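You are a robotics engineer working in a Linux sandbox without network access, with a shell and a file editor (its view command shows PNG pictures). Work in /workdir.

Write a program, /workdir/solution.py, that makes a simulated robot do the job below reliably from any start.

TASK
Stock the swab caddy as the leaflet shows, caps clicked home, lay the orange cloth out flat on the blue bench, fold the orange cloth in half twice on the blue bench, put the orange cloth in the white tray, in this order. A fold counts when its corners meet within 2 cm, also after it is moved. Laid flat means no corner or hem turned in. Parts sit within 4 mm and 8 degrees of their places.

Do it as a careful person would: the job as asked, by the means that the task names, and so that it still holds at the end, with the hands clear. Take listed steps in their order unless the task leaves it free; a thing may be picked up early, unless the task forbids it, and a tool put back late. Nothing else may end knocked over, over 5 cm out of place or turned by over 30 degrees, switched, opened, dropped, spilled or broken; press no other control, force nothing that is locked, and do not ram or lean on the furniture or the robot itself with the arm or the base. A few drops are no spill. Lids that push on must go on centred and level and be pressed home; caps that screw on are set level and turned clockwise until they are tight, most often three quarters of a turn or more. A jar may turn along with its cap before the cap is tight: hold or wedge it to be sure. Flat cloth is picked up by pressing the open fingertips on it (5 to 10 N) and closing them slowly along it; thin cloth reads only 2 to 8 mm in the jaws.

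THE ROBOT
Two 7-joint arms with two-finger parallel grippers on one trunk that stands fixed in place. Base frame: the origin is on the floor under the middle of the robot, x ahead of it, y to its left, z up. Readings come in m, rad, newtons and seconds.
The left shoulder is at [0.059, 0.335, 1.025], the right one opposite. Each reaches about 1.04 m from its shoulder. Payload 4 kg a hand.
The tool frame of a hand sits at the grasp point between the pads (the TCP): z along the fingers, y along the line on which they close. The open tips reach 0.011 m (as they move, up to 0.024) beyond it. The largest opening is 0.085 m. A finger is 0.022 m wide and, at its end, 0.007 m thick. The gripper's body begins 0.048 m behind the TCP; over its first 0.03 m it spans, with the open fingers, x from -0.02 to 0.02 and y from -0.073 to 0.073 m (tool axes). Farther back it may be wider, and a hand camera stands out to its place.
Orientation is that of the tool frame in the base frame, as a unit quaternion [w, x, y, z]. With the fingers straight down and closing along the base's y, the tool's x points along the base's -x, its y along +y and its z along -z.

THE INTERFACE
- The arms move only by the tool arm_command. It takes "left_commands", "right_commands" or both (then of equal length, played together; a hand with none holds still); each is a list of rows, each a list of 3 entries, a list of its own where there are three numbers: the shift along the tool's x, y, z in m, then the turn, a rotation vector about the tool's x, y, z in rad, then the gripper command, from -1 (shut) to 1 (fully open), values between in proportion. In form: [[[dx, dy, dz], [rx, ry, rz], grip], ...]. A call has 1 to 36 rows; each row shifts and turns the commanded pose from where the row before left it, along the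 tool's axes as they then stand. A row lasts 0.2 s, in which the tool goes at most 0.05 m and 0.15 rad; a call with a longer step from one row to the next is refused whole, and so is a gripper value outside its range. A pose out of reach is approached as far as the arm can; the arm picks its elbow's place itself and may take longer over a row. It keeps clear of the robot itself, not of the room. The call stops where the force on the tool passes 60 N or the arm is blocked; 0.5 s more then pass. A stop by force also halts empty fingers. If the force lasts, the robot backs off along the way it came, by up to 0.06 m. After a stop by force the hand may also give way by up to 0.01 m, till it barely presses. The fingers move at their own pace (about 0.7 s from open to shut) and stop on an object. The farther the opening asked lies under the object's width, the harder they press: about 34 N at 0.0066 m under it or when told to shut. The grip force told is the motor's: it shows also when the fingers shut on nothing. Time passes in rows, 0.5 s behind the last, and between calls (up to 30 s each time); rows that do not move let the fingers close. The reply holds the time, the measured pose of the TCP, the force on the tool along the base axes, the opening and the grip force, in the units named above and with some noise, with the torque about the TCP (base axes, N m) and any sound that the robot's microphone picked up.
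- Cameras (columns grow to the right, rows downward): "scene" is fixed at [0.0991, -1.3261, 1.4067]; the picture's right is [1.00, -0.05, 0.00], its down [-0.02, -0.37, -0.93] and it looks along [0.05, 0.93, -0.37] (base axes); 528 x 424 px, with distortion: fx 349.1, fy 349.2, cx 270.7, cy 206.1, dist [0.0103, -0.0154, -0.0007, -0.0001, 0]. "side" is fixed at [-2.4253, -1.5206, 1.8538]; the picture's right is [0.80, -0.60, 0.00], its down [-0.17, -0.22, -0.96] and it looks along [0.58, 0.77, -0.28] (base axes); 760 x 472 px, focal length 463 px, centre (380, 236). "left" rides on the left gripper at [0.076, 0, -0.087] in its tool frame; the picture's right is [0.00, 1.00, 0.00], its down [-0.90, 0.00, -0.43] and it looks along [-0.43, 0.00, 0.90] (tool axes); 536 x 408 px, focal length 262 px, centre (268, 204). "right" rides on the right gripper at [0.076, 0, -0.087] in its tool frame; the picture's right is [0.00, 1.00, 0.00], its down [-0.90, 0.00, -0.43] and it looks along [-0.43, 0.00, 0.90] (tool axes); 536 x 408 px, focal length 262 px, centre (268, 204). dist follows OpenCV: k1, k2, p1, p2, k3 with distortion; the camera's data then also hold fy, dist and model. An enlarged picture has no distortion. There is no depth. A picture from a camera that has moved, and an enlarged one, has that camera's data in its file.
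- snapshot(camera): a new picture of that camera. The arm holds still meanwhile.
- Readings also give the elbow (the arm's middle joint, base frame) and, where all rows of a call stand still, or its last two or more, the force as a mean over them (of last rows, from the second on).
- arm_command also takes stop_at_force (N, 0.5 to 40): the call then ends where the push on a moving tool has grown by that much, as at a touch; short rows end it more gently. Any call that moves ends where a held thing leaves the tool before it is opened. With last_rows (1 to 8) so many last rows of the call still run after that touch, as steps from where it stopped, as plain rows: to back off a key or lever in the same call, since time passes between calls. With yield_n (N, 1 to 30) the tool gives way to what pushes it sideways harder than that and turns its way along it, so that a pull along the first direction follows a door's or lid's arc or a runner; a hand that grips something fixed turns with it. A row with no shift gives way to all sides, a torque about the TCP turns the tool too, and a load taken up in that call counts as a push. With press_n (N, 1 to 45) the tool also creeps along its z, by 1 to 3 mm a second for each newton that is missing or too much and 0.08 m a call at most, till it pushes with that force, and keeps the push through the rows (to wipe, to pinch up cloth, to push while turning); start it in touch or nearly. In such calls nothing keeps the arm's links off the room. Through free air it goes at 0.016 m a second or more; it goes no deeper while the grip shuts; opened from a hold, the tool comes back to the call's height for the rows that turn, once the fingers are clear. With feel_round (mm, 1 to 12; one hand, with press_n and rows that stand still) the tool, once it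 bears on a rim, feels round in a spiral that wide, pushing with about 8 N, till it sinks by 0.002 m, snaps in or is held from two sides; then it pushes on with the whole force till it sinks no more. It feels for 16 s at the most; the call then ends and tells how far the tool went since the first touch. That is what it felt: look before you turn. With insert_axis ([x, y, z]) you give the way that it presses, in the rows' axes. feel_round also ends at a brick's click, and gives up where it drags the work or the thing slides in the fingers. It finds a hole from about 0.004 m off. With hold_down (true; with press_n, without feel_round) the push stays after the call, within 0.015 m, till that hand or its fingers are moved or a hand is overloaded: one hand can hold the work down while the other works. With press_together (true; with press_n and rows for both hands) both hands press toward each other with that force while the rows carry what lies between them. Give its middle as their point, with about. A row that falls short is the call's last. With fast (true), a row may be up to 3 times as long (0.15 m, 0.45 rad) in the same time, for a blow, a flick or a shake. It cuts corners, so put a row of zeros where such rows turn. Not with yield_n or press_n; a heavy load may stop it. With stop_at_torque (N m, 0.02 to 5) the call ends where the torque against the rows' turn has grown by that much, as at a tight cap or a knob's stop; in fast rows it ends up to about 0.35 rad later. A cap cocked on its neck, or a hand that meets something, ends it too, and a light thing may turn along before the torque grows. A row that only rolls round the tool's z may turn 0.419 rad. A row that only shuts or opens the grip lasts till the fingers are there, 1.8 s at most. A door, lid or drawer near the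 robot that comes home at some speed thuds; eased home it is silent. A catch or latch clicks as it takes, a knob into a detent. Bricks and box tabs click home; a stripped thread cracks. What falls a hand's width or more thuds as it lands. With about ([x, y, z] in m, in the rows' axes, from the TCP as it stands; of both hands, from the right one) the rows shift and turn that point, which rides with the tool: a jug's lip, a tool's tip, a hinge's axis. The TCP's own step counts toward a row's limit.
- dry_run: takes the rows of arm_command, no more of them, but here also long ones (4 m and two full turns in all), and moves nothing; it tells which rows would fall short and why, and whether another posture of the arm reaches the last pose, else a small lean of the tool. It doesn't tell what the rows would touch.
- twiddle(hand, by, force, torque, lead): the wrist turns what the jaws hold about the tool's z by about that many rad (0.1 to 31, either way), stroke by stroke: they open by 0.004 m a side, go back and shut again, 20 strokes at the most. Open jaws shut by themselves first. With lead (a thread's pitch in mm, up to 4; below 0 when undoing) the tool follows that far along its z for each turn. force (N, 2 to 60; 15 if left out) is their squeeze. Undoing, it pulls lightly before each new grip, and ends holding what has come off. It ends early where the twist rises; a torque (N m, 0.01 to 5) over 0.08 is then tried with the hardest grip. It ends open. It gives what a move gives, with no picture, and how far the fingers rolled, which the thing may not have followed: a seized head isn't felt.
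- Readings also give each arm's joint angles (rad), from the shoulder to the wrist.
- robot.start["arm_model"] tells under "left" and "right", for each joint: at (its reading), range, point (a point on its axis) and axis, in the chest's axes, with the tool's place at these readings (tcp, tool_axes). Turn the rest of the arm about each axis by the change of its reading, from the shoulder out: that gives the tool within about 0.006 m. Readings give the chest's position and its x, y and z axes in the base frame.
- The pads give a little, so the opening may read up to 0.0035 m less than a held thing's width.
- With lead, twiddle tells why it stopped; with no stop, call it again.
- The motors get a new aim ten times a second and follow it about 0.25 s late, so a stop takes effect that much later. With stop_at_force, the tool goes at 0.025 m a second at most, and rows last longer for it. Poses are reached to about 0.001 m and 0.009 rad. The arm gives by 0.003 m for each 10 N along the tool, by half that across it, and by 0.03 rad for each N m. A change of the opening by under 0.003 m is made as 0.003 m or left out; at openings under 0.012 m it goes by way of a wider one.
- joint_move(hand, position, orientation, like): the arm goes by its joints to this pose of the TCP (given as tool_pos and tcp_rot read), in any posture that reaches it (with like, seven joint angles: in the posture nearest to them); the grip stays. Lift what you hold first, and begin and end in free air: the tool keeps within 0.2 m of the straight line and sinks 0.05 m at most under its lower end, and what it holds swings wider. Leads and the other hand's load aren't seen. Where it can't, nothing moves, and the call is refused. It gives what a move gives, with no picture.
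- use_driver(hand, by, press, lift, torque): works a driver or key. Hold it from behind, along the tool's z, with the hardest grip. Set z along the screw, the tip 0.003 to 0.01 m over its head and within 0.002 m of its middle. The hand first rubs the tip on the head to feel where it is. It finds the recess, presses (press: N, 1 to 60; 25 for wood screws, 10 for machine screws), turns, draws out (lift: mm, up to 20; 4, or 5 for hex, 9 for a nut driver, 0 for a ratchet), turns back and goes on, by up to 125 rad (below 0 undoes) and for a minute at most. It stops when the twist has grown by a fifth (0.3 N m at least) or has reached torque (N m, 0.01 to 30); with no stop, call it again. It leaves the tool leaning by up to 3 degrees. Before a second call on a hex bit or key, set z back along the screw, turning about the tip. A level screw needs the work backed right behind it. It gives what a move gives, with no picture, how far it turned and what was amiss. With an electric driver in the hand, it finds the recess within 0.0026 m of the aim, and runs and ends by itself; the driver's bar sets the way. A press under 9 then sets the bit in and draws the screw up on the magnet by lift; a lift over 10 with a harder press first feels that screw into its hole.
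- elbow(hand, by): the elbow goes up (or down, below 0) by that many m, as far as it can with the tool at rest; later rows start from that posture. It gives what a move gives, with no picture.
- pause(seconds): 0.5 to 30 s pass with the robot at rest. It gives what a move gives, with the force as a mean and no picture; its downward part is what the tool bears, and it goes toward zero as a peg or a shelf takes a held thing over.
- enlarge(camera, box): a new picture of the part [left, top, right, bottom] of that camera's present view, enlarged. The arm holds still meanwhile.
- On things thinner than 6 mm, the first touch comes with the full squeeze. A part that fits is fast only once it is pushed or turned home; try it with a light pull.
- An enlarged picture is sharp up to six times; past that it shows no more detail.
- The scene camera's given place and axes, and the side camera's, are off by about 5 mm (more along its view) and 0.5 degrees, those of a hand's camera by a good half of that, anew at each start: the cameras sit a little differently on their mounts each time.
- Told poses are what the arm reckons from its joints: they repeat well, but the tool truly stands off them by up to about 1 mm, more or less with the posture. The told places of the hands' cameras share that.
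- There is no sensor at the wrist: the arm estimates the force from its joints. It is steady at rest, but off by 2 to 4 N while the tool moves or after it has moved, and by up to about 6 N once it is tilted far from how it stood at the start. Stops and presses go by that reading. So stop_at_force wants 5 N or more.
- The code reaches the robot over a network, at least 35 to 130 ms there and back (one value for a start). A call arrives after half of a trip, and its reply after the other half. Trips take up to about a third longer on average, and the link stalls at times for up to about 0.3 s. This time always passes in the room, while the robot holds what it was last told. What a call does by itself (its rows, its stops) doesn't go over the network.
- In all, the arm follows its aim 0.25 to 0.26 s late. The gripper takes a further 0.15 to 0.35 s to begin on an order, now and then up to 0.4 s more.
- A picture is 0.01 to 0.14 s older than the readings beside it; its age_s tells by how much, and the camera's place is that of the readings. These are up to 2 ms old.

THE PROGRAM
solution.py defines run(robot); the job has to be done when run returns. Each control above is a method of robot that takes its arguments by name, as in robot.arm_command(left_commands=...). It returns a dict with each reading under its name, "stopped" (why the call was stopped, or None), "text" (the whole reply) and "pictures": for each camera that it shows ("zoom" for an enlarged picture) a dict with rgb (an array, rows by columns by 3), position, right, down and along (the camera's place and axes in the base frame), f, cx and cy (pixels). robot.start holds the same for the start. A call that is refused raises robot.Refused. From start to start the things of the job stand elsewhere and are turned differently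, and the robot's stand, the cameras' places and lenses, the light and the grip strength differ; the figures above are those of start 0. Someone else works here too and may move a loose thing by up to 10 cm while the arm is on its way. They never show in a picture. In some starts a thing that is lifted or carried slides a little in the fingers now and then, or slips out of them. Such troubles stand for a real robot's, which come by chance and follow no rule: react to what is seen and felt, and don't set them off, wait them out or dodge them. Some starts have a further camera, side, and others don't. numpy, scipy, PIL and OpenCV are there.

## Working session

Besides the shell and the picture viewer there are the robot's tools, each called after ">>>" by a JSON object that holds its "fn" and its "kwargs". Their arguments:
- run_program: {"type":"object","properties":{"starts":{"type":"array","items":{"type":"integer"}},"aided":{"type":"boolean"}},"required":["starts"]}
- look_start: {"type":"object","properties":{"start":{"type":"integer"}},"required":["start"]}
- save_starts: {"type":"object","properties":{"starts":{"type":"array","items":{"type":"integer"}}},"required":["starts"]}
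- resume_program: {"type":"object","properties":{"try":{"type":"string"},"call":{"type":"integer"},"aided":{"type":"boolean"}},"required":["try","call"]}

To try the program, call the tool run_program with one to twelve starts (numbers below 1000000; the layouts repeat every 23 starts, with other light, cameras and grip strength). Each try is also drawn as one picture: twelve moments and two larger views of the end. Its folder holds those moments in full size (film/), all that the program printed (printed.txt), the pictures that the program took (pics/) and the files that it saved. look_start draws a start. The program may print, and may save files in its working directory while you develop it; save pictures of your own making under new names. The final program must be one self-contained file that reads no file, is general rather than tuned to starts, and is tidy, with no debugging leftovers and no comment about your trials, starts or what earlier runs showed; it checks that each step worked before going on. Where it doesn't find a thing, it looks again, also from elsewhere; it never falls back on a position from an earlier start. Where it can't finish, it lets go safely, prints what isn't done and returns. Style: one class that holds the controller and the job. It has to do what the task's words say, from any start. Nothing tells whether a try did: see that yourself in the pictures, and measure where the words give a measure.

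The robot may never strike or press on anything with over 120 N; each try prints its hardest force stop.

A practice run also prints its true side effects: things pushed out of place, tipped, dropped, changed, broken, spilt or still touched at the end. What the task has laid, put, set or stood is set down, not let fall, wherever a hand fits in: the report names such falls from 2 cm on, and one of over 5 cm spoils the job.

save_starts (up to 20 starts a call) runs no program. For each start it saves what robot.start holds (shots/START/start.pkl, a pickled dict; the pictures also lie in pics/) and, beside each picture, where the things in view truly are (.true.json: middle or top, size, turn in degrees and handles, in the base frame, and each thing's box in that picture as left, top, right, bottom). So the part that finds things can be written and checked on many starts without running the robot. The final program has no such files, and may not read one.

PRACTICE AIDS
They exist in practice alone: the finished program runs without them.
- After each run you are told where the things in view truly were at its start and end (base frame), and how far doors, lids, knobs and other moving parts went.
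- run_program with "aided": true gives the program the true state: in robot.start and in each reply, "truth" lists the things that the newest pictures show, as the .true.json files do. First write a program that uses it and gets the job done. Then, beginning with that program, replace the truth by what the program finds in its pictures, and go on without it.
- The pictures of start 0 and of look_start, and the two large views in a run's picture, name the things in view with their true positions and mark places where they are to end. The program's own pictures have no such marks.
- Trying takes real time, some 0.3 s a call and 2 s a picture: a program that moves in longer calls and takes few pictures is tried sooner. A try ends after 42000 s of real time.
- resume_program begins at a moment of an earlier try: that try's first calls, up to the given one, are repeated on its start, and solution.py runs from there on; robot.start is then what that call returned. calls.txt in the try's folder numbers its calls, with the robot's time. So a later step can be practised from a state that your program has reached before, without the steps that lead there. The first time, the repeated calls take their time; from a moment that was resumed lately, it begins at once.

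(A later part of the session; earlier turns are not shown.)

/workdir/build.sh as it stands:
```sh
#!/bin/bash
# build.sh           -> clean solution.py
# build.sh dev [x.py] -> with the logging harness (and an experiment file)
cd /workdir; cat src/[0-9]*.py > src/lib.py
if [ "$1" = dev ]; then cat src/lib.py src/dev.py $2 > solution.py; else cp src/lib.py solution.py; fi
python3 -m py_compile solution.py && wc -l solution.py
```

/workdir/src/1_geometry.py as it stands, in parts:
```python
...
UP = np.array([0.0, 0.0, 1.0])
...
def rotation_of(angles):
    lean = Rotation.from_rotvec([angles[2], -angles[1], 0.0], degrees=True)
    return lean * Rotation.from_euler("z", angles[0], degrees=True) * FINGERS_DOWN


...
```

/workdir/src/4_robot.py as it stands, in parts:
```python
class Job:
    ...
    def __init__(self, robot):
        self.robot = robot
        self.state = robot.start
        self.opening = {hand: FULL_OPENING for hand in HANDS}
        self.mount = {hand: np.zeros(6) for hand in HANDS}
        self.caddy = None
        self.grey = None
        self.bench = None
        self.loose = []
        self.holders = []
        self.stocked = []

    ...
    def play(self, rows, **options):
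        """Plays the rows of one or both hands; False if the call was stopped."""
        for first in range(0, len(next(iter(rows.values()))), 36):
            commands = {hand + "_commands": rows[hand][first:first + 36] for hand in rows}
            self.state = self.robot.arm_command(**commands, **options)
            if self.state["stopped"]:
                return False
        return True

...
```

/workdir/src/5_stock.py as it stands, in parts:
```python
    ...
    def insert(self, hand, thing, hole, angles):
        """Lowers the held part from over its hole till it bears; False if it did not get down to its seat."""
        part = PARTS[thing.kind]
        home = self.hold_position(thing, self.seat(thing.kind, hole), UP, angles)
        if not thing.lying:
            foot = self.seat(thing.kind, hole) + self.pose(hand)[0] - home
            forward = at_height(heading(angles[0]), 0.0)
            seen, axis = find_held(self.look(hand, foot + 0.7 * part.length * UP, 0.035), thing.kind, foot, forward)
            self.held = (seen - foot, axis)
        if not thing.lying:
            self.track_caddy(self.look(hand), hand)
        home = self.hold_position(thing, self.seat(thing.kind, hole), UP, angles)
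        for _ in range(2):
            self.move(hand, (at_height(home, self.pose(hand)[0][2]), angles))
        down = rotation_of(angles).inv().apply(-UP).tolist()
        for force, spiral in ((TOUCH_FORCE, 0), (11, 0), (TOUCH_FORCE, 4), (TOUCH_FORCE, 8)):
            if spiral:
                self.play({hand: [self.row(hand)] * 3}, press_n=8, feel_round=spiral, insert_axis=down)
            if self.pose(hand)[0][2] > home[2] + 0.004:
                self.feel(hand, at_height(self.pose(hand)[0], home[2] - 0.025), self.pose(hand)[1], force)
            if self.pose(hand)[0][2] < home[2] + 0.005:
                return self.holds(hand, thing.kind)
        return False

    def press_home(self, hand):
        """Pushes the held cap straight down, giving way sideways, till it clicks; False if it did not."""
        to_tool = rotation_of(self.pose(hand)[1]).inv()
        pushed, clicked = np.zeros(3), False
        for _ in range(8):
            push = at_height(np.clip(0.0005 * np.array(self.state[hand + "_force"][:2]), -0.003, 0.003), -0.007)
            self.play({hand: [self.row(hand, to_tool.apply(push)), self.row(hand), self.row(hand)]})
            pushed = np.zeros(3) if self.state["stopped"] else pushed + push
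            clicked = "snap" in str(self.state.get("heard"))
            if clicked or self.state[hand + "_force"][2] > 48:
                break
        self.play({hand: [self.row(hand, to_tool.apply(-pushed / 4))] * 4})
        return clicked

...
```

>>> {"fn": "run_program", "kwargs": {"starts": [8,12], "aided": true}}

```text
start 8: the program ran to its end; ended at 274 s after 210 calls; force stops 0; side effects: none; picture: runs/022_start8/film.png
truly, at the start (base frame, m): alcohol spray middle [0.685, 0.375, 0.799], turned -90.0 degrees; swab tube middle [0.6, 0.375, 0.785], turned -90.0 degrees; swab tube middle [0.6, 0.325, 0.785], turned -90.0 degrees; inspection torch middle [0.685, 0.25, 0.79], turned -90.0 degrees; die brush middle [0.689, 0.19, 0.754], turned -90.0 degrees; test strip vial middle [0.733, 0.33, 0.776], turned -90.0 degrees; spray cap middle [0.685, 0.312, 0.762], turned -90.0 degrees; test swab middle [0.599, 0.258, 0.786], turned -90.0 degrees; test swab middle [0.602, 0.204, 0.786], turned -90.0 degrees; orange cloth middle [0.745, -0.081, 0.76], its own corners [[0.823, -0.037, 0.741], [0.801, -0.12, 0.741], [0.777, -0.111, 0.785], [0.708, 0.019, 0.741]], 24% lying open; blue bench top [0.81, 0.05, 0.74], turned -90.0 degrees; white tray top [0.74, -0.351, 0.744], turned -75.0 degrees
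truly, at the end (base frame, m): alcohol spray middle [0.811, 0.356, 0.805], turned -93.0 degrees; swab tube middle [0.822, 0.304, 0.791], turned -94.0 degrees; swab tube middle [0.821, 0.258, 0.791], turned -93.0 degrees; inspection torch middle [0.683, 0.251, 0.79], turned -92.0 degrees; die brush middle [0.685, 0.191, 0.754], turned -92.0 degrees; test strip vial middle [0.734, 0.33, 0.776], turned -92.0 degrees; spray cap middle [0.811, 0.356, 0.847], turned -93.0 degrees; test swab middle [0.822, 0.304, 0.811], turned -94.0 degrees; test swab middle [0.821, 0.258, 0.811], turned -91.0 degrees; orange cloth middle [0.745, -0.081, 0.76], its own corners [[0.823, -0.037, 0.741], [0.801, -0.12, 0.741], [0.777, -0.111, 0.785], [0.708, 0.019, 0.741]], 24% lying open; blue bench top [0.81, 0.05, 0.74], turned -90.0 degrees; white tray top [0.74, -0.351, 0.744], turned -75.0 degrees; caddy board middle [0.71, 0.291, 0.769], turned -92.0 degrees; swab caddy middle [0.808, 0.288, 0.765], turned -92.0 degrees; caddy leaflet middle [0.986, 0.388, 0.873], turned -94.0 degrees
truly, parts that move: pink mailer left front ear turns from 90 (shut) to 0 (open) degrees: -0 at the start, -0 to -0 on the way, -0 at the end; pink mailer left inner wall turns from 90 (shut) to 0 (open) degrees: 0 at the start, 0 to 0 on the way, 0 at the end; pink mailer left outer wall turns from 90 (shut) to 0 (open) degrees: -0 at the start, -0 to -0 on the way, -0 at the end; pink mailer front wall turns from 90 (shut) to 0 (open) degrees: 0 at the start, 0 to 0 on the way, 0 at the end
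Not done: the cap was not found

start 12: the program ran to its end; ended at 287 s after 235 calls; force stops 0; side effects: none; picture: runs/022_start12/film.png
truly, at the start (base frame, m): alcohol spray middle [0.685, 0.375, 0.799], turned -90.0 degrees; swab tube middle [0.6, 0.375, 0.785], turned -90.0 degrees; swab tube middle [0.6, 0.325, 0.785], turned -90.0 degrees; inspection torch middle [0.685, 0.25, 0.79], turned -90.0 degrees; die brush middle [0.689, 0.19, 0.754], turned -90.0 degrees; test strip vial middle [0.733, 0.33, 0.776], turned -90.0 degrees; spray cap middle [0.685, 0.312, 0.762], turned -90.0 degrees; test swab middle [0.6, 0.257, 0.786], turned -90.0 degrees; test swab middle [0.603, 0.204, 0.786], turned -90.0 degrees; orange cloth middle [0.745, -0.082, 0.76], its own corners [[0.823, -0.037, 0.741], [0.801, -0.12, 0.741], [0.777, -0.111, 0.785], [0.708, 0.019, 0.741]], 24% lying open; blue bench top [0.81, 0.05, 0.74], turned -90.0 degrees; white tray top [0.697, -0.402, 0.744], turned -66.0 degrees; caddy board middle [0.71, 0.29, 0.769], turned -90.0 degrees; cloth tray middle [0.697, -0.402, 0.752], turned -66.0 degrees; swab caddy middle [0.81, 0.29, 0.765], turned -90.0 degrees
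truly, at the end (base frame, m): alcohol spray middle [0.809, 0.357, 0.805], turned -90.0 degrees; swab tube middle [0.823, 0.305, 0.791], turned -89.0 degrees; swab tube middle [0.824, 0.259, 0.791], turned -89.0 degrees; inspection torch middle [0.824, 0.213, 0.796], turned -89.0 degrees; die brush middle [0.789, 0.235, 0.804], turned -89.0 degrees; test strip vial middle [0.79, 0.282, 0.782], turned -90.0 degrees; spray cap middle [0.809, 0.357, 0.847], turned -89.0 degrees; test swab middle [0.823, 0.305, 0.811], turned -90.0 degrees; test swab middle [0.824, 0.259, 0.811], turned -90.0 degrees; orange cloth middle [0.745, -0.082, 0.76], its own corners [[0.823, -0.037, 0.741], [0.801, -0.12, 0.741], [0.777, -0.111, 0.785], [0.708, 0.019, 0.741]], 24% lying open; blue bench top [0.81, 0.05, 0.74], turned -90.0 degrees; white tray top [0.697, -0.402, 0.744], turned -66.0 degrees; caddy board middle [0.71, 0.287, 0.769], turned -89.0 degrees; swab caddy middle [0.81, 0.289, 0.765], turned -89.0 degrees; cloth tray middle [0.697, -0.402, 0.752], turned -66.0 degrees
truly, parts that move: pink mailer left inner wall turns from 90 (shut) to 0 (open) degrees: 0 at the start, 0 to 0 on the way, 0 at the end; pink mailer left outer wall turns from 90 (shut) to 0 (open) degrees: -0 at the start, -0 to -0 on the way, -0 at the end; pink mailer front wall turns from 90 (shut) to 0 (open) degrees: 0 at the start, 0 to 0 on the way, 0 at the end
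```

```bash
cd /workdir && cut -c1-210 runs/022_start12/log.txt | grep -v "pic 0" | head -75; echo ......; grep -E "TRUE (sight|held|track)|find_held|find_rim" runs/022_start12/log.txt | cut -c1-150 | sed 's/^ *//' | tail -52
```

```text
> stock_caddy
  > get_ready left
    #1 t8.7 l [0.5201, 0.2804, 1.02] F[-0.2, -0.8, -1.6] op 0.0853  
  < get_ready None
  > find_caddy left
    #2 t9.8 l [0.6004, 0.3, 1.0396] F[1.5, -1.3, -2.6] op 0.0853  
    #5 t14.0 l [0.7375, 0.2511, 0.9448] F[0.1, -3.3, -1.9] op 0.0853  
    #8 t17.9 l [0.7073, 0.2904, 0.9326] F[0.8, -2.3, 0.4] op 0.0853  
    #11 t21.7 l [0.7373, 0.3304, 0.9434] F[0.3, -3.5, -2.0] op 0.0853  
    = fit_caddy (True, True) ([ 0.8094  0.2906  0.7856 -0.0328], [-0.0003 -0.0008  0.     -0.0002 -0.0002  0.0001], 0.9637)
    #14 t26.3 l [0.7941, 0.3184, 0.8432] F[0.1, -2.1, -2.6] op 0.0000  
    #15 t28.6 l [0.7936, 0.319, 0.8083] F[-0.5, -1.5, -0.8] op 0.0000 stop_at_force=6 STOP stopped in row 9 (left hand): the force on the tool changed by as much 
    = fit_caddy (True) ([ 0.8109  0.2906  0.7818 -0.0333], [-0.0003 -0.0024  0.0038  0.0004 -0.0001  0.0001], 0.9637)
    #16 t29.7 l [0.7933, 0.3181, 0.8382] F[-1.6, -2.2, -0.3] op 0.0000  
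  < find_caddy None
  TRUE caddy [ 0.9481  0.5525 -0.2186 -0.0333] [-0.3312 -2.43    3.7574  0.368  -0.1436  0.081 ]
  > stock_part left tube left tube
    > locate left tube
      > survey left 0
        #17 t32.8 l [0.6031, 0.2907, 1.0547] F[-1.2, -2.0, -1.2] op 0.0853  
        #20 t35.3 l [0.6054, 0.171, 1.0304] F[-1.6, 0.2, 0.5] op 0.0853  
        #23 t39.1 l [0.6044, 0.4095, 1.0286] F[-0.9, -3.3, -1.0] op 0.0853  
        > track_caddy <view> left
          = fit_caddy () ([ 0.8108  0.2904  0.7818 -0.0128], [-0.0003 -0.0024  0.0038  0.0004 -0.0001  0.0001], 1)
        < track_caddy True
        TRUE track [0.8007 0.3731] -0.01277 (0.81, 0.29, 0.765)
        = find_part (spray, False) {kind=spray foot=[0.6863 0.3753 0.7478] axis=[0. 0. 1.] lying=False score=0.8389}
        = find_part (spray, True) {kind=spray foot=[0.6905 0.3505 0.7658] axis=[0.0152 0.9999 0.    ] lying=True score=0.5557}
        = find_part (cap, False) {kind=cap foot=[0.6856 0.3133 0.7478] axis=[0. 0. 1.] lying=False score=0.8809}
        = find_part (cap, True) {kind=cap foot=[0.6817 0.2957 0.7613] axis=[0.2289 0.9735 0.    ] lying=True score=0.7241}
        = find_part (brush, False) {kind=brush foot=[0.6454 0.1916 0.7478] axis=[0. 0. 1.] lying=False score=0.2785}
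        = find_part (brush, True) {kind=brush foot=[0.6384 0.1896 0.7543] axis=[1. 0. 0.] lying=True score=0.9175}
        = find_part (swab, False) {kind=swab foot=[0.5989 0.2566 0.7478] axis=[0. 0. 1.] lying=False score=0.9864}
        = find_part (swab, True) {kind=swab foot=[0.6426 0.2614 0.7568] axis=[-0.7676 -0.6409  0.    ] lying=True score=0.5158}
        = find_part (swab, False) {kind=swab foot=[0.6039 0.2036 0.7478] axis=[0. 0. 1.] lying=False score=0.9854}
        = find_part (swab, True) {kind=swab foot=[0.6079 0.2537 0.7568] axis=[-0.1739 -0.9848  0.    ] lying=True score=0.3514}
        = find_part (vial, False) {kind=vial foot=[0.7343 0.3309 0.7478] axis=[0. 0. 1.] lying=False score=0.8005}
        = find_part (vial, True) {kind=vial foot=[0.72   0.3008 0.7593] axis=[0.4242 0.9056 0.    ] lying=True score=0.2664}
        = find_part (torch, False) {kind=torch foot=[0.6854 0.2506 0.7478] axis=[0. 0. 1.] lying=False score=0.7214}
        = find_part (torch, True) {kind=torch foot=[0.7231 0.3155 0.7613] axis=[ 0.9145 -0.4045  0.    ] lying=True score=0.4908}
        = find_part (tube, False) {kind=tube foot=[0.5999 0.3256 0.7478] axis=[0. 0. 1.] lying=False score=0.8469}
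        = find_part (tube, True) {kind=tube foot=[0.5345 0.4329 0.7483] axis=[ 0.9574 -0.2888  0.    ] lying=True score=0.2541}
        = find_part (tube, False) {kind=tube foot=[0.6004 0.3756 0.7478] axis=[0. 0. 1.] lying=False score=0.7974}
        = find_part (tube, True) {kind=tube foot=[0.5345 0.4329 0.7483] axis=[ 0.9574 -0.2888  0.    ] lying=True score=0.2541}
      < survey None
    < locate {kind=tube foot=[0.6004 0.3756 0.7478] axis=[0. 0. 1.] lying=False score=0.7974}
    > plan_transfer left {kind=tube foot=[0.6004 0.3756 0.7478] axis=[0. 0. 1.] lying=False score=0.7974} [0.8248 0.3064 0.7538]
    < plan_transfer ([-0.0128 20.     -0.0045], [-0.0128 20.     -0.0045])
    > take left {kind=tube foot=[0.6004 0.3756 0.7478] axis=[0. 0. 1.] lying=False score=0.7974} [-0.0128 20.     -0.0045]
      #26 t43.7 l [0.5957, 0.3772, 0.8998] F[0.7, -3.5, -0.8] op 0.0292  
      > sight left {kind=tube foot=[0.6004 0.3756 0.7478] axis=[0. 0. 1.] lying=False score=0.7974}
        = find_rim (tube) ([0.6044 0.3752 0.7478], 0.3186)
      < sight True
      TRUE sight tube [4.3982 0.2107 0.2814] 0 -90
      #29 t45.5 l [0.6005, 0.3748, 0.9] F[0.5, -3.5, -0.5] op 0.0292  
      #30 t47.7 l [0.5995, 0.3749, 0.8642] F[-0.1, -1.9, -0.6] op 0.0292 stop_at_force=6  
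      > sight left {kind=tube foot=[0.6044 0.3752 0.7478] axis=[0. 0. 1.] lying=False score=0.7974}
        = find_rim (tube) ([0.6026 0.3758 0.7478], 0.2309)
      < sight True
      TRUE sight tube [2.5982 0.8107 0.2814] 0 -90
      #33 t49.5 l [0.5983, 0.3759, 0.8644] F[0.4, -1.8, -0.1] op 0.0292  
      #34 t51.9 l [0.5988, 0.3758, 0.8217] F[-0.7, -2.2, -0.2] op 0.0292 stop_at_force=6  
      > sight left {kind=tube foot=[0.6026 0.3758 0.7478] axis=[0. 0. 1.] lying=False score=0.7974}
        = find_rim (tube) ([0.6004 0.375  0.7478], 0.2268)
      < sight True
      TRUE sight tube [ 0.3982 -0.0393  0.2814] 0 -90
      #37 t53.7 l [0.5955, 0.3753, 0.8229] F[0.3, -1.7, -0.5] op 0.0292  
      #38 t54.9 l [0.5955, 0.375, 0.8222] F[1.0, -1.2, 0.5] op 0.0167  
    < take True
    > carry left {kind=tube foot=[0.6004 0.375  0.7478] axis=[0. 0. 1.] lying=False score=0.7974} [0.8206 0.3064 0.8685] [-0.0128 20.     -0.0045]
      #39 t59.2 l [0.8203, 0.3057, 0.8684] F[1.2, -1.2, -1.4] op 0.0167  
    < carry True
    > insert left {kind=tube foot=[0.6004 0.375  0.7478] axis=[0. 0. 1.] lying=False score=0.7974} left tube [-0.0128 20.     -0.0045]
      TRUE held swab tube [  3.9  -0.7 -36.8] 0
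      = find_rim (tube) ([0.8245 0.3059 0.7937], 0.3134)
......
TRUE sight swab [ 2.9063 -0.7825 -0.2186] 4 -89
= find_rim (swab) ([0.6061 0.2004 0.7478], 0.8409)
TRUE sight swab [ 3.1063 -0.6325 -0.2186] 4 -89
TRUE held test swab [  1.3  -0.8 -41.3] 3
= find_rim (swab) ([0.8249 0.26   0.8408], 0.6215)
= find_held (swab) ([0.8196 0.2599 0.841 ], [0.0698 0.0006 0.9976])
TRUE held test swab [  1.3  -0.8 -41.3] 3
TRUE track [0.9042 0.694 ] 0.006497 (0.81, 0.289, 0.765)
= find_rim (spray) ([0.6836 0.3732 0.7478], 0.1842)
TRUE sight spray [-0.3556  1.2197 -0.2186] 0 -89
= find_rim (spray) ([0.6841 0.3731 0.7478], 0.1424)
TRUE sight spray [ 0.0944  1.1197 -0.2186] 0 -89
TRUE held alcohol spray [  4.2  -0.3 -21.9] 1
= find_rim (spray) ([0.8105 0.3569 0.7926], 0.2238)
= find_held (spray) ([0.8114 0.3569 0.7926], [-0.0087 -0.0002  1.    ])
TRUE held alcohol spray [  4.2  -0.3 -21.8] 1
TRUE track [0.2963 0.2355] -0.3211 (0.81, 0.289, 0.765)
= find_rim (cap) ([0.685  0.3102 0.7478], 0.6329)
TRUE sight cap [-0.0069  1.2269  0.2814] 0 -89
= find_rim (cap) ([0.685  0.31   0.7478], 0.6176)
TRUE sight cap [0.0431 0.9769 0.2814] 0 -89
= find_rim (cap) ([0.6852 0.3104 0.7478], 0.6292)
TRUE sight cap [0.1931 1.4269 0.2814] 0 -89
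TRUE held spray cap [  3.   -1.6 -16.5] 1
= find_rim (cap) ([0.8085 0.3588 0.8683], 0.5924)
= find_held (cap) ([0.8088 0.3587 0.8683], [-0.0124  0.0043  0.9999])
TRUE held spray cap [  3.   -1.6 -16.5] 1
TRUE track [0.2728 0.7686] -0.3601 (0.81, 0.289, 0.765)
= find_rim (torch) ([0.6857 0.2479 0.7478], 0.8989)
TRUE sight torch [0.6813 0.9308 0.2814] 0 -89
= find_rim (torch) ([0.6856 0.2477 0.7478], 0.8995)
TRUE sight torch [0.5813 0.6808 0.2814] 0 -89
= find_rim (torch) ([0.6857 0.2478 0.7478], 0.9101)
TRUE sight torch [0.7313 0.8308 0.2814] 0 -89
TRUE held inspection torch [  2.8  -0.4 -43.4] 0
= find_rim (torch) ([0.8248 0.2146 0.7937], 0.6853)
= find_held (torch) ([0.8252 0.2146 0.7937], [-0.0044 -0.      1.    ])
TRUE held inspection torch [  2.8  -0.4 -43.5] 0
TRUE track [0.907  0.7939] 0.02679 (0.81, 0.289, 0.765)
= find_rim (vial) ([0.7329 0.3286 0.7478], 0.6802)
TRUE sight vial [ 0.8643  0.5699 -0.2186] 0 -89
= find_rim (vial) ([0.7325 0.3289 0.7478], 0.6073)
TRUE sight vial [ 0.4643  0.8699 -0.2186] 0 -89
= find_rim (vial) ([0.7328 0.3286 0.7478], 0.3827)
TRUE sight vial [ 0.7643  0.6199 -0.2186] 0 -89
TRUE held test strip vial [  3.7  -0.3 -33.2] 0
= find_rim (vial) ([0.7894 0.2821 0.7938], 0.2552)
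= find_held (vial) ([0.7894 0.2821 0.7938], [0. 0. 1.])
TRUE held test strip vial [  3.7  -0.3 -33.2] 0
TRUE track [0.4019 0.6626] -0.339 (0.81, 0.289, 0.765)
TRUE sight brush [-0.2511  0.3687  0.2814] 90 -89
TRUE sight brush [0.2518 0.2796 0.2814] 90 -89
```

```bash
cd /workdir && awk '/stock_part left cap/{f=1} f' runs/022_start8/log.txt | cut -c1-200 | grep -v "pic 0" | head -70
```

```text
  > stock_part left cap spray
    > locate left cap
    < locate {kind=cap foot=[0.6833 0.315  0.7477] axis=[0. 0. 1.] lying=False score=0.8663}
    > plan_transfer left {kind=cap foot=[0.6833 0.315  0.7477] axis=[0. 0. 1.] lying=False score=0.8663} [0.8098 0.3563 0.8317]
    < plan_transfer ([-21.7634  18.5745  -7.4155], [-21.7634  18.5745  -7.4155])
    > take left {kind=cap foot=[0.6833 0.315  0.7477] axis=[0. 0. 1.] lying=False score=0.8663} [-21.7634  18.5745  -7.4155]
      #148 t200.7 l [0.6794, 0.3166, 0.8995] F[-0.8, 0.4, 0.1] op 0.0396  
      > sight left {kind=cap foot=[0.6833 0.315  0.7477] axis=[0. 0. 1.] lying=False score=0.8663}
        = find_rim (cap) ([0.6853 0.3133 0.7477], 0.6525)
      < sight True
      TRUE sight cap [0.2529 0.302  0.1814] 0 -92
      #151 t202.6 l [0.6818, 0.3144, 0.8998] F[0.0, -0.3, 0.2] op 0.0396  
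      #152 t206.5 l [0.6806, 0.3155, 0.8177] F[1.1, -1.2, -0.2] op 0.0396 stop_at_force=6  
      > sight left {kind=cap foot=[0.6853 0.3133 0.7477] axis=[0. 0. 1.] lying=False score=0.8663}
        = find_rim (cap) ([0.6854 0.3135 0.7477], 0.6502)
      < sight True
      TRUE sight cap [0.4029 0.452  0.1814] 0 -92
      #155 t208.3 l [0.6818, 0.315, 0.8179] F[-0.8, -1.2, -0.3] op 0.0396  
      #156 t210.5 l [0.6816, 0.315, 0.7786] F[-0.3, -3.1, -1.9] op 0.0396 stop_at_force=6  
      > sight left {kind=cap foot=[0.6854 0.3135 0.7477] axis=[0. 0. 1.] lying=False score=0.8663}
        = find_rim (cap) ([0.6853 0.3136 0.7477], 0.6348)
      < sight True
      TRUE sight cap [0.3029 0.602  0.1814] 0 -92
      #159 t212.3 l [0.6816, 0.315, 0.7784] F[0.4, -2.5, -1.5] op 0.0396  
      #160 t213.7 l [0.6816, 0.3151, 0.7784] F[0.3, -2.5, -1.6] op 0.0267  
    < take True
    > carry left {kind=cap foot=[0.6853 0.3136 0.7477] axis=[0. 0. 1.] lying=False score=0.8663} [0.806  0.3578 0.8989] [-21.7634  18.5745  -7.4155]
      #161 t216.8 l [0.8063, 0.3578, 0.8995] F[1.2, -0.5, -2.1] op 0.0267  
    < carry True
    > insert left {kind=cap foot=[0.6853 0.3136 0.7477] axis=[0. 0. 1.] lying=False score=0.8663} spray [-21.7634  18.5745  -7.4155]
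      TRUE held spray cap [  3.9  -1.2 -16.3] 0
      = find_rim (cap) ([0.8106 0.3568 0.8683], 0.6376)
      = find_held (cap) ([0.8104 0.3569 0.8683], [ 0.0081 -0.0032  1.    ])
      TRUE held spray cap [  3.8  -1.2 -16.5] 0
      > track_caddy <view> left
        = fit_caddy () ([ 0.8078  0.2882  0.7817 -1.7974], [-0.0018  0.0021  0.001  -0.0033 -0.001   0.0001], 0.7621)
      < track_caddy True
      TRUE track [0.7727 0.213 ] 0.2026 (0.807, 0.288, 0.765)
      #166 t219.8 l [0.8062, 0.3581, 0.8986] F[0.6, -1.1, -1.4] op 0.0267  
      #167 t220.5 l [0.8057, 0.3572, 0.899] F[0.3, -1.5, -2.8] op 0.0267  
      #168 t222.7 l [0.8064, 0.3568, 0.8731] F[2.1, -2.5, -1.3] op 0.0267 stop_at_force=6 STOP stopped in row 8 (left hand): the force on the tool changed by as much 
      #169 t224.1 l [0.8057, 0.3572, 0.8626] F[1.0, -2.4, -1.1] op 0.0267 stop_at_force=11 STOP stopped in row 4 (left hand): the force on the tool changed by as much HEARD snap
    < insert True
    > press_home left
      #170 t225.2 l [0.8061, 0.3574, 0.8626] F[-1.5, -1.1, 5.3] op 0.0267  
      #171 t226.4 l [0.8062, 0.3573, 0.8625] F[-3.8, -0.6, 12.4] op 0.0267  
      #172 t227.6 l [0.8062, 0.3571, 0.8623] F[-4.1, -0.2, 18.6] op 0.0267  
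      #173 t228.7 l [0.8061, 0.3572, 0.8622] F[-3.4, -0.1, 25.1] op 0.0267  
      #174 t229.9 l [0.8062, 0.3568, 0.8617] F[-3.8, 0.3, 31.8] op 0.0267  
      #175 t231.5 l [0.8066, 0.3567, 0.8577] F[-1.9, -0.9, 1.0] op 0.0267 STOP stopped in row 3 (left hand): the arm was blocked; the commanded pose  
      #176 t232.6 l [0.8065, 0.3569, 0.8576] F[-3.7, -0.6, 8.0] op 0.0267  
      #177 t233.8 l [0.8063, 0.3571, 0.8575] F[-4.7, -0.3, 15.0] op 0.0267  
      #178 t235.1 l [0.8068, 0.3568, 0.8577] F[-1.7, -0.9, 0.3] op 0.0267  
    < press_home False
    > let_go left cap
      #179 t236.3 l [0.8065, 0.3565, 0.8565] F[0.3, -2.1, -2.5] op 0.0336  
      #180 t237.4 l [0.8064, 0.3568, 0.9194] F[0.3, -1.7, -1.3] op 0.0336  
    < let_go None
  < stock_part False
  > stock_part left cap spray
    > locate left cap
      > survey left 0
        #181 t239.7 l [0.5988, 0.2923, 1.0552] F[0.9, -1.3, -1.2] op 0.0853  
        #184 t242.2 l [0.6014, 0.1711, 1.0301] F[0.4, -0.3, -1.5] op 0.0853  
        #187 t246.1 l [0.6024, 0.4098, 1.0299] F[-0.9, -2.6, -3.0] op 0.0853  
        > track_caddy <view> left
          = fit_caddy () ([ 0.8082  0.2882  0.7817 -1.685 ], [-0.0018  0.0021  0.001  -0.0033 -0.001   0.0001], 0.8145)
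        < track_caddy True
        TRUE track [0.1786 0.1691] 0.315 (0.808, 0.288, 0.765)
        = find_part (cap, False) {kind=cap foot=[0.5214 0.0482 0.7397] axis=[0. 0. 1.] lying=False score=0}
```

```bash
cd /workdir && python3 - <<'E'
import re
def sub(f,a,b):
    s=open(f).read(); assert a in s,(f,a); open(f,'w').write(s.replace(a,b))
sub('src/4_robot.py','''            self.state = self.robot.arm_command(**commands, **options)
''','''            self.state = self.robot.arm_command(**commands, **options)
            self.clicked = self.clicked or "snap" in str(self.state.get("heard"))
''')
sub('src/4_robot.py','''        self.caddy = None
''','''        self.clicked = False
        self.caddy = None
''')
sub('src/5_stock.py','''        pushed, clicked = np.zeros(3), False
        for _ in range(8):
''','''        pushed = np.zeros(3)
        for _ in range(8):
            if self.clicked or self.state[hand + "_force"][2] > 48:
                break
''')
sub('src/5_stock.py','''            clicked = "snap" in str(self.state.get("heard"))
            if clicked or self.state[hand + "_force"][2] > 48:
                break
''','')
sub('src/5_stock.py','return clicked','return self.clicked')
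sub('src/5_stock.py','''        down = rotation_of(angles).inv().apply(-UP).tolist()
''','''        down = rotation_of(angles).inv().apply(-UP).tolist()
        self.clicked = False
''')
E
cat > ed.py <<'E'
def sub(f,a,b):
    s=open('src/'+f).read(); assert s.count(a)==1,(f,s.count(a),a); open('src/'+f,'w').write(s.replace(a,b))
def between(f,a,b,new):
    s=open('src/'+f).read(); i=s.index(a); j=s.index(b,i+1) if b else len(s); open('src/'+f,'w').write(s[:i]+new+s[j:])
E
./build.sh dev x_cad.py
```

```text
911 solution.py
```

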